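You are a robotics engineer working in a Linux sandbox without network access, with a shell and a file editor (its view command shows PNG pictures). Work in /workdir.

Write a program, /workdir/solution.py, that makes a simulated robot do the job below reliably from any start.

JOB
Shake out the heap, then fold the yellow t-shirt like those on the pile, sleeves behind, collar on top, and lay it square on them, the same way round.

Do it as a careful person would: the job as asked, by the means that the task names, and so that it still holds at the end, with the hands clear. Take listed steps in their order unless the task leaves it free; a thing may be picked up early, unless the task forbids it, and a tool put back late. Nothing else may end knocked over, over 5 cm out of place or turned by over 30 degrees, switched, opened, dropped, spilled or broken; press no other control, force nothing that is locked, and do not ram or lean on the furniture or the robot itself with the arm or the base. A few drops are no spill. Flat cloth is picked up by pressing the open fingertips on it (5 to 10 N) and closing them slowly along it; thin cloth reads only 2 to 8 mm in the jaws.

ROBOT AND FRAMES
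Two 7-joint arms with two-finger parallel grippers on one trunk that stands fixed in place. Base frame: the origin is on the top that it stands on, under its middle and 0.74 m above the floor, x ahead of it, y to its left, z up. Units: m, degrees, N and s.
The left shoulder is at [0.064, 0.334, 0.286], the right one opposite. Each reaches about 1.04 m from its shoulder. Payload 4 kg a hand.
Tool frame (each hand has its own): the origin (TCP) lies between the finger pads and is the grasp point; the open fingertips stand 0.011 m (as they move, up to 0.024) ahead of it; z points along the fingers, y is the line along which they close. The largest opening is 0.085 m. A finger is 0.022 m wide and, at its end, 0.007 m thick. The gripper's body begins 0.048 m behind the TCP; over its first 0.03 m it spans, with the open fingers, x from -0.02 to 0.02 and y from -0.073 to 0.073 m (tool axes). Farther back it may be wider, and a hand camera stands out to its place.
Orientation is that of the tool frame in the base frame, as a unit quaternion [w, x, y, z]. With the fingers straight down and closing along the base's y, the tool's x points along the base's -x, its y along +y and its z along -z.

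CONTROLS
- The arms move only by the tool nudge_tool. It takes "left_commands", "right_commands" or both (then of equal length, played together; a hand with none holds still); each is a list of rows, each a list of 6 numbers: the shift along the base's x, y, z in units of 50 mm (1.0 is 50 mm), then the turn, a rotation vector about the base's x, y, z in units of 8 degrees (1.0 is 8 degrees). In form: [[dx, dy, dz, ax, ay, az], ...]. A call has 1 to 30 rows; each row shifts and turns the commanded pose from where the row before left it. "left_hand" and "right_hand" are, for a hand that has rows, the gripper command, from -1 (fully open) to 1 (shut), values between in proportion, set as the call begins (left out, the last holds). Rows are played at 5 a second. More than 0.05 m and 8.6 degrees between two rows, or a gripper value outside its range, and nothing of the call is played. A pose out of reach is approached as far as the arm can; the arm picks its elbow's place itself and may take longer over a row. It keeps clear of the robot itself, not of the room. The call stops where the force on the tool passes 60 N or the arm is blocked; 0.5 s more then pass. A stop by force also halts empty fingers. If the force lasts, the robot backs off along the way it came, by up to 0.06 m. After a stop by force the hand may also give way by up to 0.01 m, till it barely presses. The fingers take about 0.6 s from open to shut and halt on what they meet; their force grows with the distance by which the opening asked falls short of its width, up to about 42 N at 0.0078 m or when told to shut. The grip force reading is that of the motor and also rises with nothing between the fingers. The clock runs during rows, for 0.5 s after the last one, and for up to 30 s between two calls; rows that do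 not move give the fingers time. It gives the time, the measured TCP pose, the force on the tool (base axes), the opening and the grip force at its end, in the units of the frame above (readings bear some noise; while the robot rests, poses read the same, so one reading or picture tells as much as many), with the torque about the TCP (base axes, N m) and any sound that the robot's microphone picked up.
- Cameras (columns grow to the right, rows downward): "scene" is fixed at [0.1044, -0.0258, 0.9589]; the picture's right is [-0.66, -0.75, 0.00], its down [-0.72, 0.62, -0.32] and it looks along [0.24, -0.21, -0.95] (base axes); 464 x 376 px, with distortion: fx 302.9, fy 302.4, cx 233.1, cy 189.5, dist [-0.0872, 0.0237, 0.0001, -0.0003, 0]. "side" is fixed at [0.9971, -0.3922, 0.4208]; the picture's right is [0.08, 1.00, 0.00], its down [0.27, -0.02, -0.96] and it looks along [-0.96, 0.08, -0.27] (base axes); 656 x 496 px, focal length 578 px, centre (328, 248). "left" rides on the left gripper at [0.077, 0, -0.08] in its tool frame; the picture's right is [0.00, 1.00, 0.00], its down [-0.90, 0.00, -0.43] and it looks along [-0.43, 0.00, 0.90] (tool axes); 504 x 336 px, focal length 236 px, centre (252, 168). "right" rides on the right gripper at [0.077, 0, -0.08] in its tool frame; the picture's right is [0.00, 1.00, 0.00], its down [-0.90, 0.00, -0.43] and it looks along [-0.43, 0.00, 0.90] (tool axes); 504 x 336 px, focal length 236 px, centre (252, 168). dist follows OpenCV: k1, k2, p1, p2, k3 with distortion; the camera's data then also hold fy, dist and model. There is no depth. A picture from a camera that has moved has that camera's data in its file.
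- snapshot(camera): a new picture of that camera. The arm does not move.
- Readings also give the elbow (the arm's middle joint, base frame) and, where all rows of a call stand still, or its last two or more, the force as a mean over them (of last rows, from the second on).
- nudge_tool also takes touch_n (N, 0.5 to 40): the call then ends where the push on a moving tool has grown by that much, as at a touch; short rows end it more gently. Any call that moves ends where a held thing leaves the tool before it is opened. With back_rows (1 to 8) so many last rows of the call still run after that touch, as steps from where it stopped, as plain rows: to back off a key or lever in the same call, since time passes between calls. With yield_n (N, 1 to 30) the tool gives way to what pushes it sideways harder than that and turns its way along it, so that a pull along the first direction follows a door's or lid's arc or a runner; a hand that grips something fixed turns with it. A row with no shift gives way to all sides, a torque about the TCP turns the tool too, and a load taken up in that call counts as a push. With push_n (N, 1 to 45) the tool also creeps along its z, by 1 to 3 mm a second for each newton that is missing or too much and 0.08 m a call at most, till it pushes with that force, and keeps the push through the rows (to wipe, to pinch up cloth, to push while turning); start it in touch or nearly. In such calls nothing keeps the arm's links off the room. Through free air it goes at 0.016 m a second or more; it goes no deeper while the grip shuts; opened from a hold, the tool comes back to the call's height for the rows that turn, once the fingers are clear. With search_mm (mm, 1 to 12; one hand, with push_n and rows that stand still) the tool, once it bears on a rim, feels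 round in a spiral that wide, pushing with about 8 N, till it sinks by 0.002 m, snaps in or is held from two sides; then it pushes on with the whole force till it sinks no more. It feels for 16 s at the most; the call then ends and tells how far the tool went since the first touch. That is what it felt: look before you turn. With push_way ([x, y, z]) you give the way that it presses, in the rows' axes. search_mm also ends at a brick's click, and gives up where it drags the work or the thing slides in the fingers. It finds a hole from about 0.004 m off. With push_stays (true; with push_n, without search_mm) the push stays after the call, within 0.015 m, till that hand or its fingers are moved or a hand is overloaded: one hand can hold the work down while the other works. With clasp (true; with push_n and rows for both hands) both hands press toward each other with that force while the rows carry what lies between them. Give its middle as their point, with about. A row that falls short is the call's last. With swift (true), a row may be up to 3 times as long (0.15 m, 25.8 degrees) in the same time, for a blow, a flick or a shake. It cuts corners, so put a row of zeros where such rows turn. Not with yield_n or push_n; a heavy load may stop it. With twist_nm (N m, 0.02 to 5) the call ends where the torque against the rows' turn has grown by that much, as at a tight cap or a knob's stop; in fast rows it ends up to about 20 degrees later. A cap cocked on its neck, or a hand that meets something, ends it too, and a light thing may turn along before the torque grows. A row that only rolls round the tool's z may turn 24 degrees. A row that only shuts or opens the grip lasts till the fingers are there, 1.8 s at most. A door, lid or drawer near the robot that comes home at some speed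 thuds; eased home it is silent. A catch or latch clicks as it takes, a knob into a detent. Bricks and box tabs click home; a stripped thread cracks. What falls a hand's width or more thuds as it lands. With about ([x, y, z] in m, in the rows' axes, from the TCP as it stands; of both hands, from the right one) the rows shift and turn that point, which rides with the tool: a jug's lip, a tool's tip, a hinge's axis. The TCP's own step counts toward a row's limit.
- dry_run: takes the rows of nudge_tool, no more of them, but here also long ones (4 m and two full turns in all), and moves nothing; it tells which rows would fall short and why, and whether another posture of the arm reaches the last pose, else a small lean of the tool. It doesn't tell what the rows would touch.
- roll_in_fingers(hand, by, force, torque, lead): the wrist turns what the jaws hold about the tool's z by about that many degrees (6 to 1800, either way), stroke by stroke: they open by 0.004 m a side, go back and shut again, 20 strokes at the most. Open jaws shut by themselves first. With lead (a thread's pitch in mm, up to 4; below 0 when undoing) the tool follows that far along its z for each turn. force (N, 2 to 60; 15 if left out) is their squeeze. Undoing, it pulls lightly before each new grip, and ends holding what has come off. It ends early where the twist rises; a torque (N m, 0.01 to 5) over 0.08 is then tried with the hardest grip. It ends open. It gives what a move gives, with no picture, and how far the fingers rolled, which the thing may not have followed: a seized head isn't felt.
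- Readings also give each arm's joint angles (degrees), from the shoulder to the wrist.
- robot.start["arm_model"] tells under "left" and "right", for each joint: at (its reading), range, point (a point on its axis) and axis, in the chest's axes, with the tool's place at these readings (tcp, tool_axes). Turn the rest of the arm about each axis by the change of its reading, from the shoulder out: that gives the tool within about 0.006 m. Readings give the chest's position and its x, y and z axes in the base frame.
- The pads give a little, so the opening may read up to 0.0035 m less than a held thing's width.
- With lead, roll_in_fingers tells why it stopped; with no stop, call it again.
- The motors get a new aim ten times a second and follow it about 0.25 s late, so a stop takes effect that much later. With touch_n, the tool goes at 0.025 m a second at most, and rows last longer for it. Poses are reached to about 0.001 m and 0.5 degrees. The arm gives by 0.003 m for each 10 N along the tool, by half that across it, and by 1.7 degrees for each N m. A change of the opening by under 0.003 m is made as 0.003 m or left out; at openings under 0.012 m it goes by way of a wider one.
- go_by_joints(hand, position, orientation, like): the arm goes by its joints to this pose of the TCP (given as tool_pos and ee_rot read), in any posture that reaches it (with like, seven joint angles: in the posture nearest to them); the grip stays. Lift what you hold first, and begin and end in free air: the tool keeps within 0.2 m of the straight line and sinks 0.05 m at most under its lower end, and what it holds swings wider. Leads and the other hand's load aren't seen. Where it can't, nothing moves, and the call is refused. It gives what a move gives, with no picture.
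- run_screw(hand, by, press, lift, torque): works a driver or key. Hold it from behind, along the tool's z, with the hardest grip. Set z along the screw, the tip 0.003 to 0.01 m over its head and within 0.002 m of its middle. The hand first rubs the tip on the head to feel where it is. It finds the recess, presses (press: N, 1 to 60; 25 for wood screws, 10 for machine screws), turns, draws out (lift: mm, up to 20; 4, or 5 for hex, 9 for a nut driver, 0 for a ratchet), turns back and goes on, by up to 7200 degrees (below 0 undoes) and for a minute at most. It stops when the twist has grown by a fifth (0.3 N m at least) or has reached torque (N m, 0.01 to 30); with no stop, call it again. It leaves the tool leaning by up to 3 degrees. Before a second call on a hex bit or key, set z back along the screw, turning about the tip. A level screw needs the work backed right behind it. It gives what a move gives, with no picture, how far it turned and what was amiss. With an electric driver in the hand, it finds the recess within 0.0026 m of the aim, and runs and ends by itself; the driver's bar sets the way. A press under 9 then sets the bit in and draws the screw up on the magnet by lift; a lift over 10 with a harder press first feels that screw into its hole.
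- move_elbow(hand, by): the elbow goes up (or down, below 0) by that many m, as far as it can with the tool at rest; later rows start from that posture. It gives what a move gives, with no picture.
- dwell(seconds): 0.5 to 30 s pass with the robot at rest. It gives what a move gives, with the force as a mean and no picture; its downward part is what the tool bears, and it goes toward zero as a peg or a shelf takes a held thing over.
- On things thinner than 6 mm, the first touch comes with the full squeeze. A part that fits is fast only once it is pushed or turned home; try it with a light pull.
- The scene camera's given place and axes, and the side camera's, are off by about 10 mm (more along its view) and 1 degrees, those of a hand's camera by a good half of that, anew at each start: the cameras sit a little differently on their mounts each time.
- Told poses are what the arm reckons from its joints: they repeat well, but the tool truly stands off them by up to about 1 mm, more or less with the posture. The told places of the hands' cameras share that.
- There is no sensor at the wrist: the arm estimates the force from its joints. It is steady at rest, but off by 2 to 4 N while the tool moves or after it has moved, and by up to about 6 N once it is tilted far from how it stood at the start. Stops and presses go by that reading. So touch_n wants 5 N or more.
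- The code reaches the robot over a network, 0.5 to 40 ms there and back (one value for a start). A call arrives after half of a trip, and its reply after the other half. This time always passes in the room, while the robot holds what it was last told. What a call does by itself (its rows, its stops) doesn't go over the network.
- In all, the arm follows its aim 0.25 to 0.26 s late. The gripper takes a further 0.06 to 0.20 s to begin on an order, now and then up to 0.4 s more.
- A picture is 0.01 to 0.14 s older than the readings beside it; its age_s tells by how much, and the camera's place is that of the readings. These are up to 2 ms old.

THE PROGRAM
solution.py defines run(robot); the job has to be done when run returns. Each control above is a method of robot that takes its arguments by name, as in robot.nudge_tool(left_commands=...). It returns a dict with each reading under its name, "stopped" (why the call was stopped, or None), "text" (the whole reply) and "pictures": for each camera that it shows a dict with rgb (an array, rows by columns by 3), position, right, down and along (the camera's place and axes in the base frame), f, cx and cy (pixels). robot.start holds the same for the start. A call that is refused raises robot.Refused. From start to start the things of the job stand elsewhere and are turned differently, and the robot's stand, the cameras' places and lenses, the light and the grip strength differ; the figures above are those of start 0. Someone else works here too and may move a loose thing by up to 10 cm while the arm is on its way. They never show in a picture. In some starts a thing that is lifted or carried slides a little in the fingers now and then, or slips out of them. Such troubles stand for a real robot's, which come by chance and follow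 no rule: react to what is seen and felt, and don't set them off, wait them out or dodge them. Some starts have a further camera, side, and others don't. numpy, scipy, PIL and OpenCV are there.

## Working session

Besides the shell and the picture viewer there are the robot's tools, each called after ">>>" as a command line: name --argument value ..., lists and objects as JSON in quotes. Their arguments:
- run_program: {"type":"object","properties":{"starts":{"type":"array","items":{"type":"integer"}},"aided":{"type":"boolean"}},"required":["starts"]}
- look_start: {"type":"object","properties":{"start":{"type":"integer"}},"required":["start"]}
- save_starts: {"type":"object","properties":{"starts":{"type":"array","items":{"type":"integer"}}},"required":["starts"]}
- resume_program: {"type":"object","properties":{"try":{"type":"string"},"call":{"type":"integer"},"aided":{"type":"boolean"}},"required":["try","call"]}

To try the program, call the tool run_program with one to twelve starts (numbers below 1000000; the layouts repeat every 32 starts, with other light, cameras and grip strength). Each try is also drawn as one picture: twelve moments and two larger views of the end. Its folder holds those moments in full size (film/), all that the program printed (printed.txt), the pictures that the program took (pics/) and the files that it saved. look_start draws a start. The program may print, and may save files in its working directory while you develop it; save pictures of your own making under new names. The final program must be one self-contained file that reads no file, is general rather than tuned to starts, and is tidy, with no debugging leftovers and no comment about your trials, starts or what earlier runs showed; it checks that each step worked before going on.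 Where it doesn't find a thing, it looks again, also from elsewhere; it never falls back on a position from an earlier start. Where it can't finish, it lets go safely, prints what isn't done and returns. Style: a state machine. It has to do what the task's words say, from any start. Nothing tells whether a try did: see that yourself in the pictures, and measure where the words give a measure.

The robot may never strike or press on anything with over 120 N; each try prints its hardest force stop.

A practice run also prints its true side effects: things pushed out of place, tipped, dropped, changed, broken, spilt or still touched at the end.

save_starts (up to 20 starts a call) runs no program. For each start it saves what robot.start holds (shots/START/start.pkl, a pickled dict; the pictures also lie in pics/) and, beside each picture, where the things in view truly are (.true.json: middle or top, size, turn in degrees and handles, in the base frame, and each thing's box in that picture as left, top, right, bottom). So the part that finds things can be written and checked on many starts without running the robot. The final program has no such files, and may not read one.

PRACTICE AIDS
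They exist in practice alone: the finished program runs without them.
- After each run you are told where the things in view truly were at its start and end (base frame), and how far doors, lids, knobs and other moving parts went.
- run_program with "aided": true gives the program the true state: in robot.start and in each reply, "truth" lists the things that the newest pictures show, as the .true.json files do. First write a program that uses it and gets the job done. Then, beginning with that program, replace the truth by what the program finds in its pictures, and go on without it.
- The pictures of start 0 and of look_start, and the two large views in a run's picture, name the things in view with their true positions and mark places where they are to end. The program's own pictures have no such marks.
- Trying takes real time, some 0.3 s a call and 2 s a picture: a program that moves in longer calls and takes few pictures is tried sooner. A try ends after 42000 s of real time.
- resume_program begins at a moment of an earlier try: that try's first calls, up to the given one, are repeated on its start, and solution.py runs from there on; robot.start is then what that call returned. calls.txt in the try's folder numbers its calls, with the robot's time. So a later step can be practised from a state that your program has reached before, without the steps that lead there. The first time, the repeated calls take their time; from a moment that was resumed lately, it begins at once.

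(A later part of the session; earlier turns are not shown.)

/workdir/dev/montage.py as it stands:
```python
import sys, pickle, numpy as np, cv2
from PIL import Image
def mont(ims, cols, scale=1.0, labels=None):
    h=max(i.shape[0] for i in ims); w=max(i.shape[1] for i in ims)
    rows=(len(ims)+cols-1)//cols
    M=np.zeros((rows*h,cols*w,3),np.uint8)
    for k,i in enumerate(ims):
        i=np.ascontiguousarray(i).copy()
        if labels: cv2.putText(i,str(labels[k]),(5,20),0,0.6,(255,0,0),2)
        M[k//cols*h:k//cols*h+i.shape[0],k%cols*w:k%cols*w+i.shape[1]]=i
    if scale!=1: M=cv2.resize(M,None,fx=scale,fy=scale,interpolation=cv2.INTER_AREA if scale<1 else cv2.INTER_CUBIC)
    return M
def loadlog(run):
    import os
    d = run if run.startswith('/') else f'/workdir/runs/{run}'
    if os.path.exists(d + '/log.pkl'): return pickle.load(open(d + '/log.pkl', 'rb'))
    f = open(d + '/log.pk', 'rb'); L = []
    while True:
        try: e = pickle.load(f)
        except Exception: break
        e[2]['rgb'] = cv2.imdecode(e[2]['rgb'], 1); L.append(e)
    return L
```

>>> run_program --starts '[39,40,42,46,48,49,53,56]' --aided true

```text
start 39: the program ran to its end; ended at 269 s after 229 calls; force stops 0; side effects: none; picture: runs/024_start39/film.png
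truly, at the start (base frame, m): yellow t-shirt middle [0.305, -0.14, 0.037], its own corners (two of the hem, then the upper outer ends) [[0.293, -0.072, 0.002], [0.323, -0.117, 0.002], [0.315, -0.25, 0.001], [0.242, -0.126, 0.005]], the middle of its top edge [0.298, -0.174, 0.058], 16% lying open; blue plug middle [0.345, -0.614, 0.006], turned 90.0 degrees; red plug middle [0.307, -0.626, 0.006], turned 90.0 degrees; yellow plug middle [0.269, -0.614, 0.006], turned 90.0 degrees; brown plug middle [0.231, -0.626, 0.006], turned 90.0 degrees; green plug middle [0.193, -0.602, 0.006], turned 90.0 degrees
truly, at the end (base frame, m): yellow t-shirt middle [0.32, 0.327, 0.055], its own corners (two of the hem, then the upper outer ends) [[0.227, 0.274, 0.05], [0.223, 0.362, 0.043], [0.267, 0.381, 0.056], [0.308, 0.316, 0.049]], the middle of its top edge [0.201, 0.309, 0.043], 29% lying open; folded blue t-shirt middle [0.312, 0.324, 0.031], turned 99.0 degrees; folded green t-shirt middle [0.3, 0.312, 0.01], turned 96.0 degrees
The shirt lies folded on the pile.

start 40: the program ran to its end; ended at 291 s after 271 calls; force stops 0; side effects: none; picture: runs/024_start40/film.png
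truly, at the start (base frame, m): yellow t-shirt middle [0.305, -0.14, 0.037], its own corners (two of the hem, then the upper outer ends) [[0.293, -0.072, 0.002], [0.323, -0.117, 0.002], [0.315, -0.25, 0.001], [0.242, -0.126, 0.005]], the middle of its top edge [0.298, -0.174, 0.058], 16% lying open; blue plug middle [0.345, -0.614, 0.006], turned 90.0 degrees; red plug middle [0.307, -0.626, 0.006], turned 90.0 degrees; yellow plug middle [0.269, -0.614, 0.006], turned 90.0 degrees; brown plug middle [0.231, -0.626, 0.006], turned 90.0 degrees; green plug middle [0.193, -0.602, 0.006], turned 90.0 degrees
truly, at the end (base frame, m): yellow t-shirt middle [0.358, 0.231, 0.056], its own corners (two of the hem, then the upper outer ends) [[0.279, 0.233, 0.043], [0.271, 0.248, 0.045], [0.32, 0.289, 0.052], [0.327, 0.172, 0.052]], the middle of its top edge [0.241, 0.224, 0.043], 27% lying open; folded blue t-shirt middle [0.349, 0.23, 0.031], turned 93.0 degrees; folded green t-shirt middle [0.339, 0.225, 0.01], turned 90.0 degrees
The shirt lies folded on the pile.

start 42: the program ran to its end; ended at 701 s after 597 calls; force stops 0; side effects: none; picture: runs/024_start42/film.png
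truly, at the start (base frame, m): yellow t-shirt middle [0.306, -0.162, 0.035], its own corners (two of the hem, then the upper outer ends) [[0.387, -0.167, 0.002], [0.311, -0.185, 0.001], [0.289, -0.064, 0.001], [0.367, -0.235, 0.003]], the middle of its top edge [0.215, -0.109, 0.002], 17% lying open; blue plug middle [0.345, -0.614, 0.006], turned 90.0 degrees; red plug middle [0.307, -0.626, 0.006], turned 90.0 degrees; yellow plug middle [0.269, -0.614, 0.006], turned 90.0 degrees; brown plug middle [0.231, -0.626, 0.006], turned 90.0 degrees; green plug middle [0.193, -0.602, 0.006], turned 90.0 degrees
truly, at the end (base frame, m): yellow t-shirt middle [0.3, 0.339, 0.058], its own corners (two of the hem, then the upper outer ends) [[0.231, 0.288, 0.045], [0.185, 0.353, 0.043], [0.279, 0.384, 0.05], [0.305, 0.313, 0.065]], the middle of its top edge [0.202, 0.287, 0.043], 27% lying open; folded blue t-shirt middle [0.29, 0.334, 0.031], turned 119.0 degrees; folded green t-shirt middle [0.284, 0.326, 0.01], turned 116.0 degrees
LAND: a move was stopped (stopped in row 3 (left hand): the arm was blocked (forearm on something outside); the commanded pose is now the measured one).
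LAND: a move was stopped (stopped in row 3 (left hand): the arm was blocked (forearm on something outside); the commanded pose is now the measured one).
The shirt lies folded on the pile.

start 46: the program ran to its end; ended at 375 s after 366 calls; force stops 0; side effects: none; picture: runs/024_start46/film.png
truly, at the start (base frame, m): yellow t-shirt middle [0.324, -0.142, 0.035], its own corners (two of the hem, then the upper outer ends) [[0.243, -0.138, 0.002], [0.319, -0.119, 0.001], [0.341, -0.24, 0.001], [0.263, -0.069, 0.003]], the middle of its top edge [0.415, -0.195, 0.002], 17% lying open; blue plug middle [0.345, -0.614, 0.006], turned 90.0 degrees; red plug middle [0.307, -0.626, 0.006], turned 90.0 degrees; yellow plug middle [0.269, -0.614, 0.006], turned 90.0 degrees; brown plug middle [0.231, -0.626, 0.006], turned 90.0 degrees; green plug middle [0.193, -0.602, 0.006], turned 90.0 degrees
truly, at the end (base frame, m): yellow t-shirt middle [0.336, 0.304, 0.058], its own corners (two of the hem, then the upper outer ends) [[0.241, 0.305, 0.043], [0.292, 0.421, 0.043], [0.355, 0.304, 0.052], [0.308, 0.235, 0.051]], the middle of its top edge [0.23, 0.332, 0.045], 26% lying open; folded blue t-shirt middle [0.332, 0.31, 0.031], turned 70.0 degrees; folded green t-shirt middle [0.322, 0.308, 0.01], turned 67.0 degrees
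LAY_OUT: the laid shirt shows no known outline.
LAY_OUT: the laid shirt shows no known outline.
The shirt lies folded on the pile.

start 48: the program ran to its end; ended at 910 s after 936 calls; force stops 0; side effects: none; picture: runs/024_start48/film.png
truly, at the start (base frame, m): yellow t-shirt middle [0.325, -0.164, 0.037], its own corners (two of the hem, then the upper outer ends) [[0.337, -0.232, 0.002], [0.307, -0.188, 0.002], [0.315, -0.054, 0.001], [0.388, -0.178, 0.005]], the middle of its top edge [0.331, -0.13, 0.058], 16% lying open; blue plug middle [0.345, -0.614, 0.006], turned 90.0 degrees; red plug middle [0.307, -0.626, 0.006], turned 90.0 degrees; yellow plug middle [0.269, -0.614, 0.006], turned 90.0 degrees; brown plug middle [0.231, -0.626, 0.006], turned 90.0 degrees; green plug middle [0.193, -0.602, 0.006], turned 90.0 degrees
truly, at the end (base frame, m): yellow t-shirt middle [0.406, -0.144, 0.047], its own corners (two of the hem, then the upper outer ends) [[0.364, -0.175, 0.015], [0.417, -0.225, 0.002], [0.416, -0.069, 0.01], [0.35, -0.118, 0.12]], the middle of its top edge [0.402, -0.077, 0.037], 15% lying open; folded blue t-shirt middle [0.298, 0.267, 0.031], turned 76.0 degrees; folded green t-shirt middle [0.288, 0.268, 0.01], turned 73.0 degrees
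e).
SURVEY: a move was stopped (stopped in row 3 (left hand): the arm was blocked (arm near the robot's body); the commanded pose is now the measured one).
SURVEY: a move was stopped (stopped in row 3 (left hand): the arm was blocked (arm near the robot's body); the commanded pose is now the measured one).
SURVEY: a move was stopped (stopped in row 3 (left hand): the arm was blocked (arm near the robot's body); the commanded pose is now the measured one).
SURVEY: a move was stopped (stopped in row 3 (left hand): the arm was blocked (arm near the robot's body); the commanded pose is now the measured one).
SURVEY: a move was stopped (stopped in row 3 (left hand): the arm was blocked (arm near the robot's body); the commanded pose is now the measured one).
SURVEY: a move was stopped (stopped in row 3 (left hand): the arm was blocked (arm near the robot's body); the commanded pose is now the measured one).
SURVEY: a move was stopped (stopped in row 3 (left hand): the arm was blocked (arm near the robot's body); the commanded pose is now the measured one).
SURVEY: a move was stopped (stopped in row 3 (left hand): the arm was blocked (arm near the robot's body); the commanded pose is now the measured one).
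SURVEY: a move was stopped (stopped in row 2 (left hand): the arm was blocked (arm near the robot's body); the commanded pose is now the measured one).
SURVEY: a move was stopped (stopped in row 3 (left hand): the arm was blocked (arm near the robot's body); the commanded pose is now the measured one).
SURVEY: a move was stopped (stopped in row 3 (left hand): the arm was blocked (arm near the robot's body); the commanded pose is now the measured one).
SURVEY: a move was stopped (stopped in row 3 (left hand): the arm was blocked (arm near the robot's body); the commanded pose is now the measured one).
SURVEY: a move was stopped (stopped in row 3 (left hand): the arm was blocked (arm near the robot's body); the commanded pose is now the measured one).
SURVEY: a move was stopped (stopped in row 3 (left hand): the arm was blocked (arm near the robot's body); the commanded pose is now the measured one).
LAY_OUT: the laid shirt shows no known outline.
LAY_OUT: the laid shirt shows no known outline.
LAY_OUT: the laid shirt shows no known outline.
LAY_OUT: the laid shirt shows no known outline.
LAY_OUT: the laid shirt shows no known outline.
LAY_OUT: the laid shirt shows no known outline.
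Not done: the shirt is not neatly folded on the pile; the time is up (REGRASP).

start 49: the program ran to its end; ended at 248 s after 227 calls; force stops 0; side effects: none; picture: runs/024_start49/film.png
truly, at the start (base frame, m): yellow t-shirt middle [0.324, -0.142, 0.035], its own corners (two of the hem, then the upper outer ends) [[0.243, -0.137, 0.002], [0.319, -0.119, 0.001], [0.341, -0.24, 0.001], [0.263, -0.069, 0.003]], the middle of its top edge [0.415, -0.195, 0.002], 17% lying open; blue plug middle [0.345, -0.614, 0.006], turned 90.0 degrees; red plug middle [0.307, -0.626, 0.006], turned 90.0 degrees; yellow plug middle [0.269, -0.614, 0.006], turned 90.0 degrees; brown plug middle [0.231, -0.626, 0.006], turned 90.0 degrees; green plug middle [0.193, -0.602, 0.006], turned 90.0 degrees
truly, at the end (base frame, m): yellow t-shirt middle [0.318, 0.293, 0.057], its own corners (two of the hem, then the upper outer ends) [[0.231, 0.193, 0.043], [0.215, 0.336, 0.044], [0.289, 0.352, 0.058], [0.336, 0.198, 0.05]], the middle of its top edge [0.206, 0.272, 0.043], 28% lying open; folded blue t-shirt middle [0.309, 0.288, 0.031], turned 94.0 degrees; folded green t-shirt middle [0.299, 0.281, 0.01], turned 91.0 degrees
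The shirt lies folded on the pile.

start 53: the program ran to its end; ended at 311 s after 309 calls; force stops 0; side effects: none; picture: runs/024_start53/film.png
truly, at the start (base frame, m): yellow t-shirt middle [0.305, -0.14, 0.037], its own corners (two of the hem, then the upper outer ends) [[0.293, -0.072, 0.002], [0.323, -0.117, 0.002], [0.315, -0.25, 0.001], [0.242, -0.126, 0.005]], the middle of its top edge [0.298, -0.174, 0.058], 16% lying open; blue plug middle [0.345, -0.614, 0.006], turned 90.0 degrees; red plug middle [0.307, -0.626, 0.006], turned 90.0 degrees; yellow plug middle [0.269, -0.614, 0.006], turned 90.0 degrees; brown plug middle [0.231, -0.626, 0.006], turned 90.0 degrees; green plug middle [0.193, -0.602, 0.006], turned 90.0 degrees
truly, at the end (base frame, m): yellow t-shirt middle [0.286, 0.269, 0.056], its own corners (two of the hem, then the upper outer ends) [[0.181, 0.229, 0.043], [0.203, 0.323, 0.047], [0.273, 0.264, 0.047], [0.272, 0.202, 0.05]], the middle of its top edge [0.171, 0.283, 0.043], 28% lying open; folded blue t-shirt middle [0.28, 0.27, 0.031], turned 91.0 degrees; folded green t-shirt middle [0.271, 0.266, 0.01], turned 88.0 degrees
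LAY_OUT: the laid shirt shows no known outline.
The shirt lies folded on the pile.

start 56: the program ran to its end; ended at 300 s after 263 calls; force stops 0; side effects: none; picture: runs/024_start56/film.png
truly, at the start (base frame, m): yellow t-shirt middle [0.324, -0.142, 0.035], its own corners (two of the hem, then the upper outer ends) [[0.243, -0.138, 0.002], [0.319, -0.119, 0.001], [0.341, -0.24, 0.001], [0.263, -0.069, 0.003]], the middle of its top edge [0.415, -0.195, 0.002], 17% lying open; blue plug middle [0.345, -0.614, 0.006], turned 90.0 degrees; red plug middle [0.307, -0.626, 0.006], turned 90.0 degrees; yellow plug middle [0.269, -0.614, 0.006], turned 90.0 degrees; brown plug middle [0.231, -0.626, 0.006], turned 90.0 degrees; green plug middle [0.193, -0.602, 0.006], turned 90.0 degrees
truly, at the end (base frame, m): yellow t-shirt middle [0.324, 0.284, 0.057], its own corners (two of the hem, then the upper outer ends) [[0.232, 0.306, 0.043], [0.242, 0.353, 0.044], [0.315, 0.305, 0.051], [0.282, 0.251, 0.061]], the middle of its top edge [0.209, 0.312, 0.043], 27% lying open; folded blue t-shirt middle [0.319, 0.283, 0.031], turned 74.0 degrees; folded green t-shirt middle [0.309, 0.283, 0.01], turned 71.0 degrees
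The shirt lies folded on the pile.
```

```bash
cd /workdir; R="024_start39 024_start40 024_start42 024_start46 024_start49 024_start53 024_start56"; python3 dev/endv.py $R; for r in $R 024_start48; do echo -n "$r: "; awk '/^STATE/{printf "%s@%d ", substr($2,1,8),$4}' runs/$r/log.txt | sed 's/\(RECOVER@[0-9]* SURVEY@[0-9]* \)\{3,\}/... /'; echo; grep "hem_on\|shoulder_l\|moved [^N]" runs/$r/log.txt | sed 's/np.float64//g; s/array//' | tr -d '\n' | cut -c1-600; echo; done
```

```text
024_start39 edges off (near,far,right,left) [ 0.004  0.    -0.003  0.006] size [0.224 0.241] turn 0.3 neck [ 0.003 -0.112] top 0.08 mid [0.002 0.008]
024_start40 edges off (near,far,right,left) [0.007 0.004 0.    0.001] size [0.216 0.24 ] turn -3.0 neck [-0.    -0.108] top 0.079 mid [0.001 0.009]
024_start42 edges off (near,far,right,left) [ 0.018  0.001 -0.002  0.005] size [0.221 0.225] turn -1.5 neck [ 0.002 -0.1  ] top 0.088 mid [-0.     0.011]
024_start46 edges off (near,far,right,left) [ 0.008 -0.014 -0.006  0.003] size [0.224 0.222] turn -0.4 neck [-0.014 -0.103] top 0.085 mid [-0.004  0.006]
024_start49 edges off (near,far,right,left) [ 0.01  -0.003 -0.007  0.01 ] size [0.229 0.233] turn -2.5 neck [-0.009 -0.104] top 0.081 mid [0.004 0.009]
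024_start53 edges off (near,far,right,left) [ 0.003 -0.007 -0.005  0.004] size [0.226 0.232] turn -1.0 neck [ 0.015 -0.109] top 0.078 mid [-0.001  0.006]
024_start56 edges off (near,far,right,left) [ 0.005 -0.005  0.005  0.004] size [0.214 0.233] turn -1.7 neck [-0.002 -0.114] top 0.081 mid [0.002 0.005]
024_start39: CALIBRAT@0 SURVEY@11 PICK_UP@19 REGRASP@38 REGRASP@52 REGRASP@67 LAY_OUT@83 TAKE_TIP@96 LAY_OUT@104 TAKE_HEM@119 DRAPE@135 FOLD_LEF@148 FOLD_RIG@180 DRAW_IN@207 TAKE_SHO@222 LAND@243 FOLD_HAL@254 INSPECT@262 
   > shoulder_line ('[0.509, -0.072] 2.3', (0.0039))   > hem_on_pile (([0.009, 0.013, 0.203]), 'slant', (0.0039))

024_start40: CALIBRAT@0 SURVEY@11 PICK_UP@18 REGRASP@36 REGRASP@53 REGRASP@70 LAY_OUT@83 TAKE_TIP@96 LAY_OUT@104 TAKE_HEM@119 DRAPE@135 FOLD_LEF@152 FOLD_RIG@166 DRAW_IN@182 TAKE_SHO@196 TAKE_SHO@222 LAND@239 LAND@252 LAND@262 LAND@271 FOLD_HAL@277 INSPECT@284 
   > shoulder_line ('[0.512, -0.101] -1.6', (-0.0))   > shoulder_line ('[0.519, -0.099] -0.6', (0.0002))   > hem_on_pile (([ 0.016, -0.006,  0.177]), 'slant', (0.0002))   > hem_on_pile (([0.005, 0.007, 0.173]), 'slant', (-0.0028))   > hem_on_pile (([ 0.   , -0.   ,  0.176]), 'slant', (-0.0038))   > hem_on_pile (([0.003, 0.001, 0.17 ]), 'slant', (-0.0038))

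024_start42: CALIBRAT@0 SURVEY@11 PICK_UP@14 REGRASP@32 REGRASP@46 LAY_OUT@60 TAKE_TIP@73 LAY_OUT@81 TAKE_HEM@93 DRAPE@109 FOLD_LEF@132 FOLD_RIG@149 DRAW_IN@166 TAKE_SHO@179 LAND@209 RECOVER@218 REGRASP@235 REGRASP@246 REGRASP@264 LAY_OUT@284 TAKE_TIP@296 LAY_OUT@304 TAKE_HEM@318 DRAPE@337 FOLD_LEF@346 FOLD_RIG@365 DRAW_IN@382 TAKE_SHO@392 TAKE_SHO@420 LAND@440 RECOVER@448 REGRASP@465 REGRASP@478 LAY_OUT@493 TAKE_TIP@506 LAY_OUT@518 TAKE_HEM@529 DRAPE@546 FOLD_LEF@558 FOLD_RIG@585 DRAW_IN@612 TAKE_SHO@626 LAND@654 LAND@669 FOLD_HAL@676 INSPECT@684 
   > shoulder_line ('[0.519, -0.082] 3.9', (0.0039))   > shoulder_line ('[0.522, -0.079] 2.8', (-0.0025))   > shoulder_line ('[0.529, -0.081] 1.2', (-0.0035))   > shoulder_line ('[0.516, -0.097] -0.5', (-0.0006))   > hem_on_pile (([ 0.021, -0.003,  0.207]), 'slant', (-0.0006))   > hem_on_pile (([ 0.011, -0.   ,  0.206]), 'slant', (-0.0045))

024_start46: CALIBRAT@0 SURVEY@11 PICK_UP@14 REGRASP@32 REGRASP@48 REGRASP@63 REGRASP@80 LAY_OUT@91 RECOVER@104 REGRASP@118 REGRASP@131 LAY_OUT@151 RECOVER@163 REGRASP@174 REGRASP@187 LAY_OUT@204 TAKE_TIP@216 LAY_OUT@228 TAKE_HEM@238 DRAPE@256 FOLD_LEF@271 FOLD_RIG@289 DRAW_IN@305 TAKE_SHO@319 LAND@344 LAND@356 FOLD_HAL@361 INSPECT@371 
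   > shoulder_line ('[0.52, -0.061] 3.2', (-0.008))   > hem_on_pile (([ 0.013, -0.005,  0.211]), 'slant', (-0.008))   > hem_on_pile (([ 0.005, -0.005,  0.203]), 'slant', (-0.0105))

024_start49: CALIBRAT@0 SURVEY@10 PICK_UP@20 REGRASP@39 REGRASP@54 REGRASP@69 LAY_OUT@84 TAKE_TIP@96 LAY_OUT@108 TAKE_HEM@120 DRAPE@134 FOLD_LEF@146 FOLD_RIG@164 DRAW_IN@180 TAKE_SHO@194 LAND@218 FOLD_HAL@228 INSPECT@234 
   > shoulder_line ('[0.522, -0.095] 3.1', (-0.0))   > hem_on_pile (([0.009, 0.003, 0.21 ]), 'slant', (-0.0))

024_start53: CALIBRAT@0 SURVEY@10 PICK_UP@18 REGRASP@35 REGRASP@50 REGRASP@68 LAY_OUT@84 RECOVER@97 REGRASP@113 REGRASP@125 REGRASP@140 LAY_OUT@154 TAKE_TIP@168 LAY_OUT@177 TAKE_HEM@191 DRAPE@205 FOLD_LEF@217 FOLD_RIG@237 DRAW_IN@252 TAKE_SHO@262 LAND@290 FOLD_HAL@300 INSPECT@308 
   > shoulder_line ('[0.508, -0.081] -2.3', (0.0029))   > hem_on_pile (([ 0.002, -0.003,  0.2  ]), 'slant', (0.0029))

024_start56: CALIBRAT@0 SURVEY@10 PICK_UP@18 REGRASP@35 REGRASP@52 REGRASP@70 LAY_OUT@87 TAKE_TIP@101 LAY_OUT@119 TAKE_HEM@131 DRAPE@148 FOLD_LEF@159 FOLD_RIG@174 DRAW_IN@190 TAKE_SHO@204 TAKE_SHO@232 LAND@256 LAND@270 LAND@280 FOLD_HAL@286 INSPECT@293 
   > shoulder_line ('[0.522, -0.093] 2.1', (-0.0034))   > shoulder_line ('[0.53, -0.09] 2.2', (-0.0032))   > hem_on_pile (([ 0.017, -0.009,  0.192]), 'slant', (-0.0032))   > hem_on_pile (([0.012, 0.003, 0.189]), 'slant', (-0.0064))   > hem_on_pile (([0.005, 0.005, 0.192]), 'slant', (-0.0087))

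024_start48: CALIBRAT@0 SURVEY@11 PICK_UP@17 REGRASP@35 REGRASP@47 REGRASP@64 REGRASP@79 LAY_OUT@95 TAKE_TIP@109 LAY_OUT@117 TAKE_HEM@131 DRAPE@145 FOLD_LEF@160 FOLD_RIG@177 DRAW_IN@195 TAKE_SHO@208 LAND@231 LAND@243 FOLD_HAL@251 INSPECT@259 ... PICK_UP@325 REGRASP@349 REGRASP@363 REGRASP@378 LAY_OUT@391 RECOVER@403 REGRASP@419 REGRASP@431 REGRASP@447 LAY_OUT@460 RECOVER@473 REGRASP@488 REGRASP@504 REGRASP@521 LAY_OUT@539 RECOVER@552 REGRASP@568 REGRASP@580 SURVEY@598 PICK_UP@599 REGRASP@621 REGRASP@636 LAY_OUT@655 RECOVER@668 REGRASP@682 REGRASP@697 REGRASP@713 LAY_OUT@724 RECOVER@737 REGRASP@748 REGRASP@765 REGRASP@782 LAY_OUT@793 RECOVER@806 REGRASP@815 REGRASP@829 REGRASP@842 SURVEY@860 PICK_UP@862 REGRASP@889 
   > shoulder_line ('[0.514, -0.069] 2.3', (0.0029))   > hem_on_pile (([-0.004,  0.015,  0.187]), 'slant', (0.0029))   > hem_on_pile (([-0.001, -0.011,  0.191]), 'slant', (0.0037))
```

View /workdir/view/a.png

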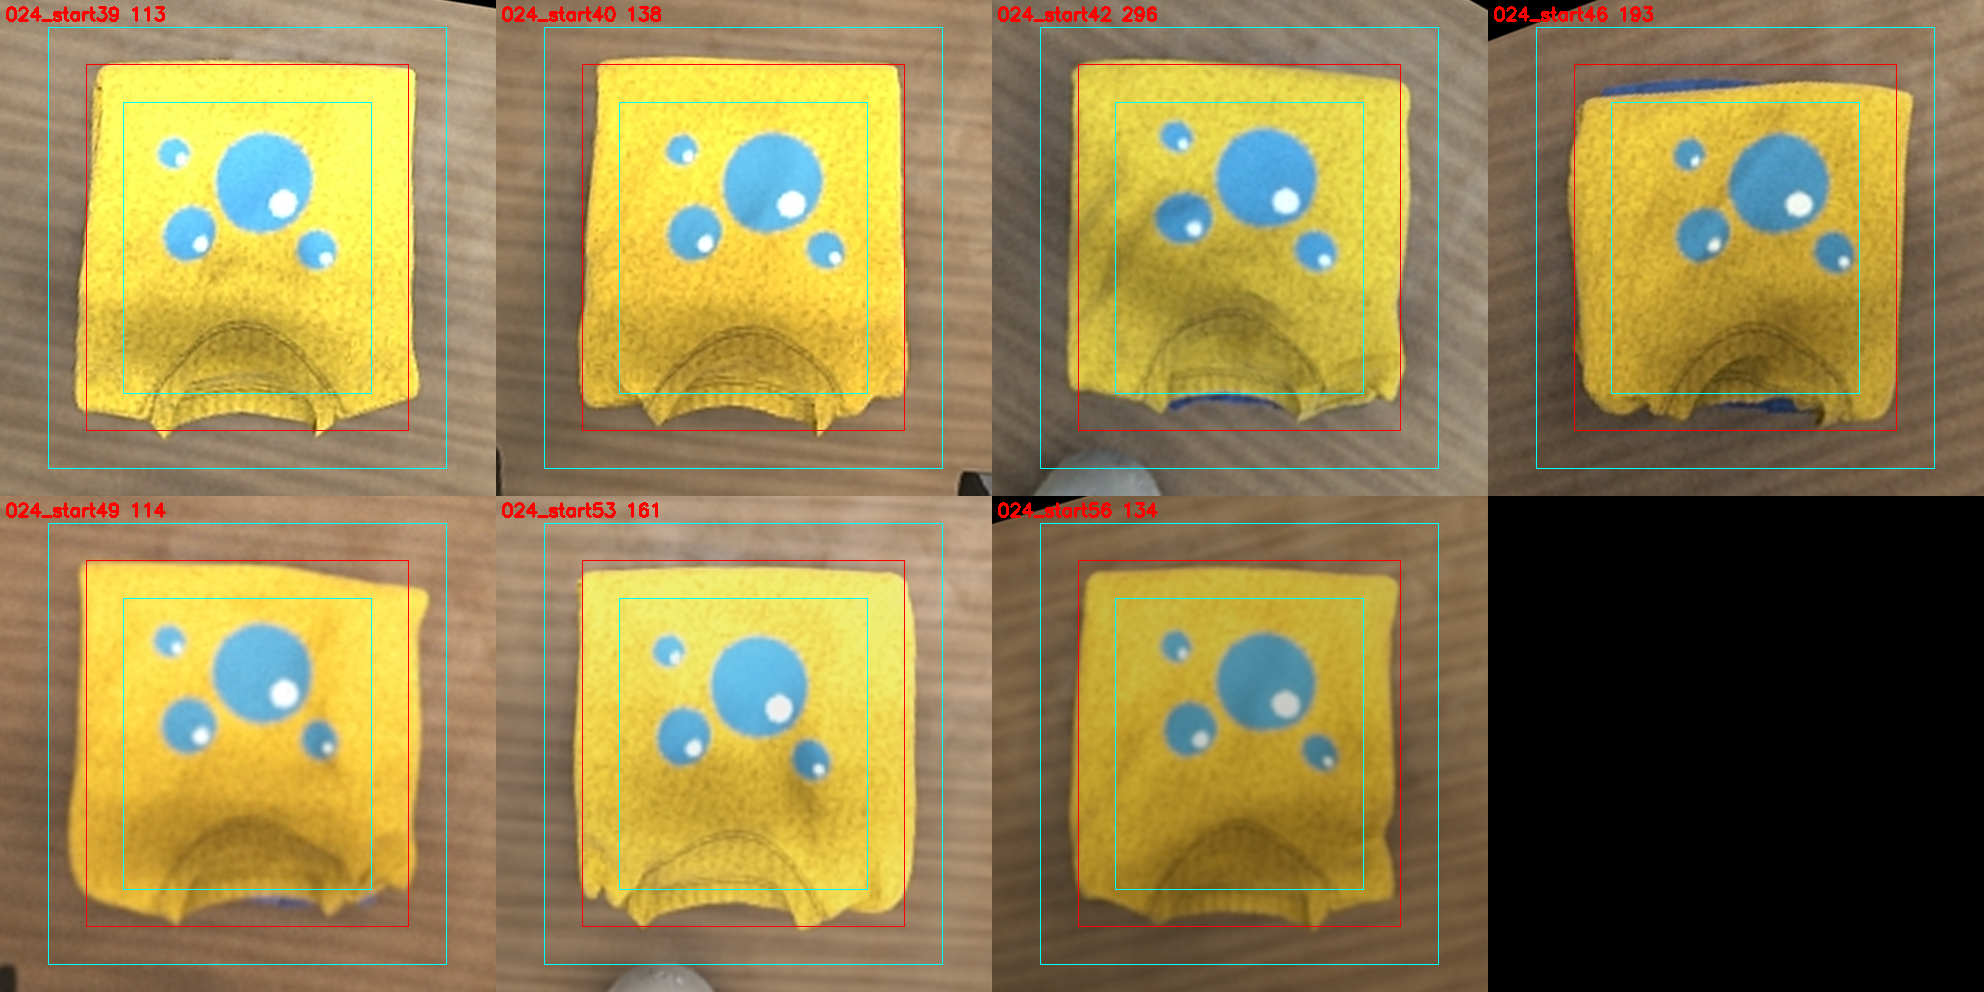

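```bash
cd /workdir; sed -n '/STATE FOLD_HALF/,/STATE PICK_UP/p' runs/024_start48/log.txt | grep -v "snap\|truth\|pile \[" | cut -c1-170 | head -42; echo ......; grep -n -B12 -A6 "forearm on" runs/024_start42/log.txt | grep -v "snap\|truth\|pile \[" | cut -c1-190 | head -70
```

```text
STATE FOLD_HALF t 251.5 face_up False span 0.306 grabs 4
248 FOLD_HALF nudge 12  t 255.2 real 3221 stop None
      l [0.245, 0.366, 0.066] [58, -8, -1] 0.0032 [-0.1, 0.1, 2.2] [112, -45, 98, 144, 54, 54, -116] e [0.18, 0.6, 0.59]
      r [0.213, 0.204, 0.065] [100, 0, 16] 0.0048 [1.6, 0.1, 2.7] [61, 39, -15, 100, 9, 27, 21] e [0.19, -0.1, 0.61]
250 FOLD_HALF nudge 1 left_hand=0.2 right_hand=0.2 t 256.2 real 3237 stop None
      l [0.245, 0.366, 0.066] [58, -8, -1] 0.0341 [-0.3, 0.7, 2.0] [112, -45, 98, 144, 54, 54, -116] e [0.18, 0.6, 0.59]
      r [0.213, 0.204, 0.065] [100, 0, 16] 0.0341 [1.1, 0.1, 1.9] [61, 39, -15, 100, 9, 27, 21] e [0.19, -0.1, 0.61]
252 FOLD_HALF nudge 4  t 259.1 real 3255 stop None
      l [0.187, 0.38, 0.152] [59, -4, -2] 0.0341 [-2.4, -0.4, -0.8] [100, -62, 47, 144, 36, 88, -133] e [0.13, 0.69, 0.49]
      r [0.155, 0.219, 0.15] [100, 0, 17] 0.0341 [0.4, 0.6, 1.5] [68, 31, -15, 95, 7, 39, 15] e [0.14, -0.13, 0.65]
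STATE INSPECT t 259.1 face_up False span 0.306 grabs 4
254 INSPECT nudge 7 left_hand=-1 right_hand=-1 t 260.1 real 3257 stop stopped in row 3 (left hand): the arm was blocked (arm near the robot's body); the commanded pose is
      l [0.19, 0.409, 0.18] [57, -4, -2] 0.0852 [-1.3, 0.9, 0.2] [94, -66, 43, 138, 34, 98, -125] e [0.1, 0.71, 0.46]
      r [0.173, 0.18, 0.184] [98, 0, 16] 0.0852 [0.2, -0.9, 0.1] [63, 24, -17, 99, 5, 42, 18] e [0.14, -0.18, 0.67]
      # stops so far: 1
      # stopped in row 3 (left hand): the arm was blocked (arm near the robot's body); the commanded pose is now the measured one
PRINT INSPECT: a move was stopped (stopped in row 3 (left hand): the arm was blocked (arm near the robot's body); the commanded pose is now the measured one).
STATE RECOVER t 260.1 face_up False span 0.306 grabs 4
255 RECOVER nudge 1  t 260.8 real 3258 stop None
      l [0.19, 0.414, 0.181] [57, -4, -2] 0.0852 [-0.5, 0.0, 0.9] [93, -66, 43, 137, 35, 98, -123] e [0.09, 0.71, 0.46]
      r [0.173, 0.175, 0.183] [98, 0, 16] 0.0852 [1.1, -0.6, 1.1] [62, 24, -17, 100, 5, 41, 18] e [0.14, -0.18, 0.67]
      # stops so far: 1
257 RECOVER nudge 1 left_hand=1 right_hand=1 t 262.1 real 3259 stop None
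      l [0.19, 0.414, 0.18] [57, -4, -2] 0.0 [-0.5, 0.1, 0.9] [93, -66, 43, 137, 35, 98, -123] e [0.09, 0.71, 0.46]
      r [0.172, 0.175, 0.182] [98, 0, 16] 0.0 [1.1, -0.1, 1.3] [63, 24, -17, 100, 5, 41, 18] e [0.14, -0.18, 0.67]
      # stops so far: 1
STATE SURVEY t 262.1 face_up False span 0.306 grabs 4
259 SURVEY nudge 7 left_hand=-1 right_hand=-1 t 264.2 real 3261 stop stopped in row 3 (left hand): the arm was blocked (arm near the robot's body); the commanded pose is 
      l [0.194, 0.408, 0.187] [55, -3, -2] 0.0848 [-0.6, -0.2, 1.8] [94, -65, 42, 137, 34, 98, -122] e [0.09, 0.71, 0.47]
      r [0.179, 0.162, 0.192] [94, 0, 15] 0.0852 [-0.8, 0.6, -0.3] [62, 22, -16, 100, 4, 44, 16] e [0.14, -0.19, 0.68]
      # stops so far: 2
      # stopped in row 3 (left hand): the arm was blocked (arm near the robot's body); the commanded pose is now the measured one
PRINT SURVEY: a move was stopped (stopped in row 3 (left hand): the arm was blocked (arm near the robot's body); the commanded pose is now the measured one).
STATE RECOVER t 264.2 face_up False span 0.306 grabs 4
260 RECOVER nudge 1  t 264.9 real 3261 stop None
      l [0.194, 0.408, 0.186] [55, -3, -2] 0.0848 [-0.3, -0.2, 2.0] [94, -65, 42, 137, 34, 98, -122] e [0.09, 0.71, 0.47]
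      r [0.18, 0.162, 0.191] [94, 0, 16] 0.0852 [-0.2, 0.9, 0.7] [62, 22, -16, 100, 4, 43, 16] e [0.14, -0.19, 0.68]
      # stops so far: 2
262 RECOVER nudge 1 left_hand=1 right_hand=1 t 266.4 real 3263 stop None
      l [0.194, 0.408, 0.186] [55, -3, -2] 0.0 [-0.3, -0.2, 2.0] [94, -65, 42, 137, 34, 98, -122] e [0.09, 0.71, 0.47]
      r [0.18, 0.162, 0.191] [94, 0, 16] 0.0 [-0.3, 0.8, 0.8] [62, 22, -16, 100, 4, 43, 16] e [0.14, -0.19, 0.68]
      # stops so far: 2
......
544-      r [0.293, 0.242, 0.506] [119, -25, 37] 0.0036 [-1.2, -1.1, -2.3] [27, 42, -68, 37, 7, 89, 45] e [0.31, -0.21, 0.6]
547-186 LAND elbow 0  t 215.4 real 2664 stop None
548-      l [0.212, 0.385, 0.513] [119, 33, -2] 0.0036 [3.7, 0.7, -1.2] [-138, 45, -170, 93, 23, 101, -142] e [-0.17, 0.52, 0.58]
549-      r [0.293, 0.242, 0.506] [119, -25, 37] 0.0036 [-1.2, 0.0, -1.6] [37, 34, -24, 38, -28, 92, 58] e [0.25, -0.19, 0.63]
550-187 LAND dwell 0  t 216.9 real 2682 stop None
551-      l [0.212, 0.385, 0.513] [119, 33, -2] 0.0036 [3.7, 0.7, -1.2] [-138, 45, -170, 93, 23, 101, -142] e [-0.17, 0.52, 0.58]
552-      r [0.293, 0.242, 0.506] [119, -25, 37] 0.0036 [-1.2, -0.1, -1.6] [37, 34, -24, 38, -28, 92, 58] e [0.25, -0.19, 0.63]
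555-   > moved None
556:189 LAND nudge 12  t 218.7 real 2704 stop stopped in row 3 (left hand): the arm was blocked (forearm on something outside); the commanded pose is now the measured one
557-      l [0.206, 0.38, 0.494] [119, 33, -2] 0.0036 [2.0, 1.1, 0.6] [-136, 47, -172, 97, 23, 100, -144] e [-0.18, 0.53, 0.57]
558-      r [0.28, 0.239, 0.489] [119, -23, 33] 0.0036 [0.8, 0.0, -1.8] [40, 34, -23, 39, -24, 92, 57] e [0.24, -0.19, 0.64]
559-      # the left forearm leant on something, up to 36 N
560-      # hardest press of base, trunk or arm so far: 34 N
561-      # stops so far: 1
562:      # stopped in row 3 (left hand): the arm was blocked (forearm on something outside); the commanded pose is now the measured one
565:PRINT LAND: a move was stopped (stopped in row 3 (left hand): the arm was blocked (forearm on something outside); the commanded pose is now the measured one).
566-STATE RECOVER t 218.7 face_up False span 0.306 grabs 2
567-191 RECOVER nudge 1 right_hand=0.29 t 220.6 real 2723 stop None
568-      l [0.206, 0.38, 0.494] [119, 33, -2] 0.0036 [2.0, 1.1, 0.2] [-137, 47, -172, 97, 23, 100, -144] e [-0.18, 0.53, 0.57]
569-      r [0.279, 0.24, 0.487] [119, -23, 33] 0.0304 [1.6, 0.6, -1.3] [40, 34, -23, 39, -24, 92, 57] e [0.24, -0.19, 0.64]
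570-      # hardest press of base, trunk or arm so far: 34 N
571-      # stops so far: 1
--
1368-      l [0.213, 0.387, 0.506] [118, 34, -3] 0.004 [0.6, 1.1, -0.1] [-138, 46, -170, 94, 23, 99, -141] e [-0.18, 0.52, 0.58]
1369-      r [0.289, 0.243, 0.513] [118, -25, 38] 0.0036 [0.0, -0.8, -2.1] [27, 42, -69, 37, 7, 88, 44] e [0.31, -0.21, 0.6]
1370-      # hardest press of base, trunk or arm so far: 34 N
1371-      # stops so far: 1
1372-396 LAND dwell 0  t 447.7 real 4589 stop None
1373-      l [0.213, 0.387, 0.506] [118, 34, -3] 0.004 [0.5, 1.0, -0.1] [-138, 46, -170, 94, 23, 99, -141] e [-0.18, 0.52, 0.58]
1374-      r [0.289, 0.243, 0.513] [118, -25, 38] 0.0036 [0.0, -0.6, -2.2] [27, 42, -69, 37, 7, 88, 44] e [0.31, -0.21, 0.6]
1375-      # hardest press of base, trunk or arm so far: 34 N
1376-      # stops so far: 1
1379-   > moved None
1380:398 LAND nudge 12  t 448.7 real 4599 stop stopped in row 3 (left hand): the arm was blocked (forearm on something outside); the commanded pose is now the measured one
1381-      l [0.208, 0.381, 0.482] [118, 33, -2] 0.004 [0.5, 1.3, 0.5] [-138, 48, -170, 99, 22, 97, -142] e [-0.18, 0.52, 0.57]
1382-      r [0.284, 0.24, 0.489] [119, -22, 33] 0.0036 [1.3, -0.6, -4.6] [31, 42, -65, 36, 10, 91, 43] e [0.3, -0.2, 0.6]
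1383-      # the left forearm leant on something, up to 45 N
1384-      # hardest press of base, trunk or arm so far: 35 N
1385-      # stops so far: 2
1386:      # stopped in row 3 (left hand): the arm was blocked (forearm on something outside); the commanded pose is now the measured one
1389:PRINT LAND: a move was stopped (stopped in row 3 (left hand): the arm was blocked (forearm on something outside); the commanded pose is now the measured one).
1390-STATE RECOVER t 448.7 face_up False span 0.306 grabs 3
1391-400 RECOVER nudge 1 left_hand=0.29 t 449.8 real 4608 stop None
1392-      l [0.208, 0.382, 0.482] [118, 33, -2] 0.03 [0.5, 1.5, 0.8] [-138, 48, -170, 99, 23, 98, -142] e [-0.18, 0.52, 0.57]
1393-      r [0.283, 0.239, 0.491] [119, -23, 33] 0.0036 [-0.8, -0.4, -3.5] [30, 42, -66, 36, 10, 91, 43] e [0.3, -0.2, 0.6]
1394-      # the left forearm leant on something, up to 15 N
1395-      # hardest press of base, trunk or arm so far: 35 N
```

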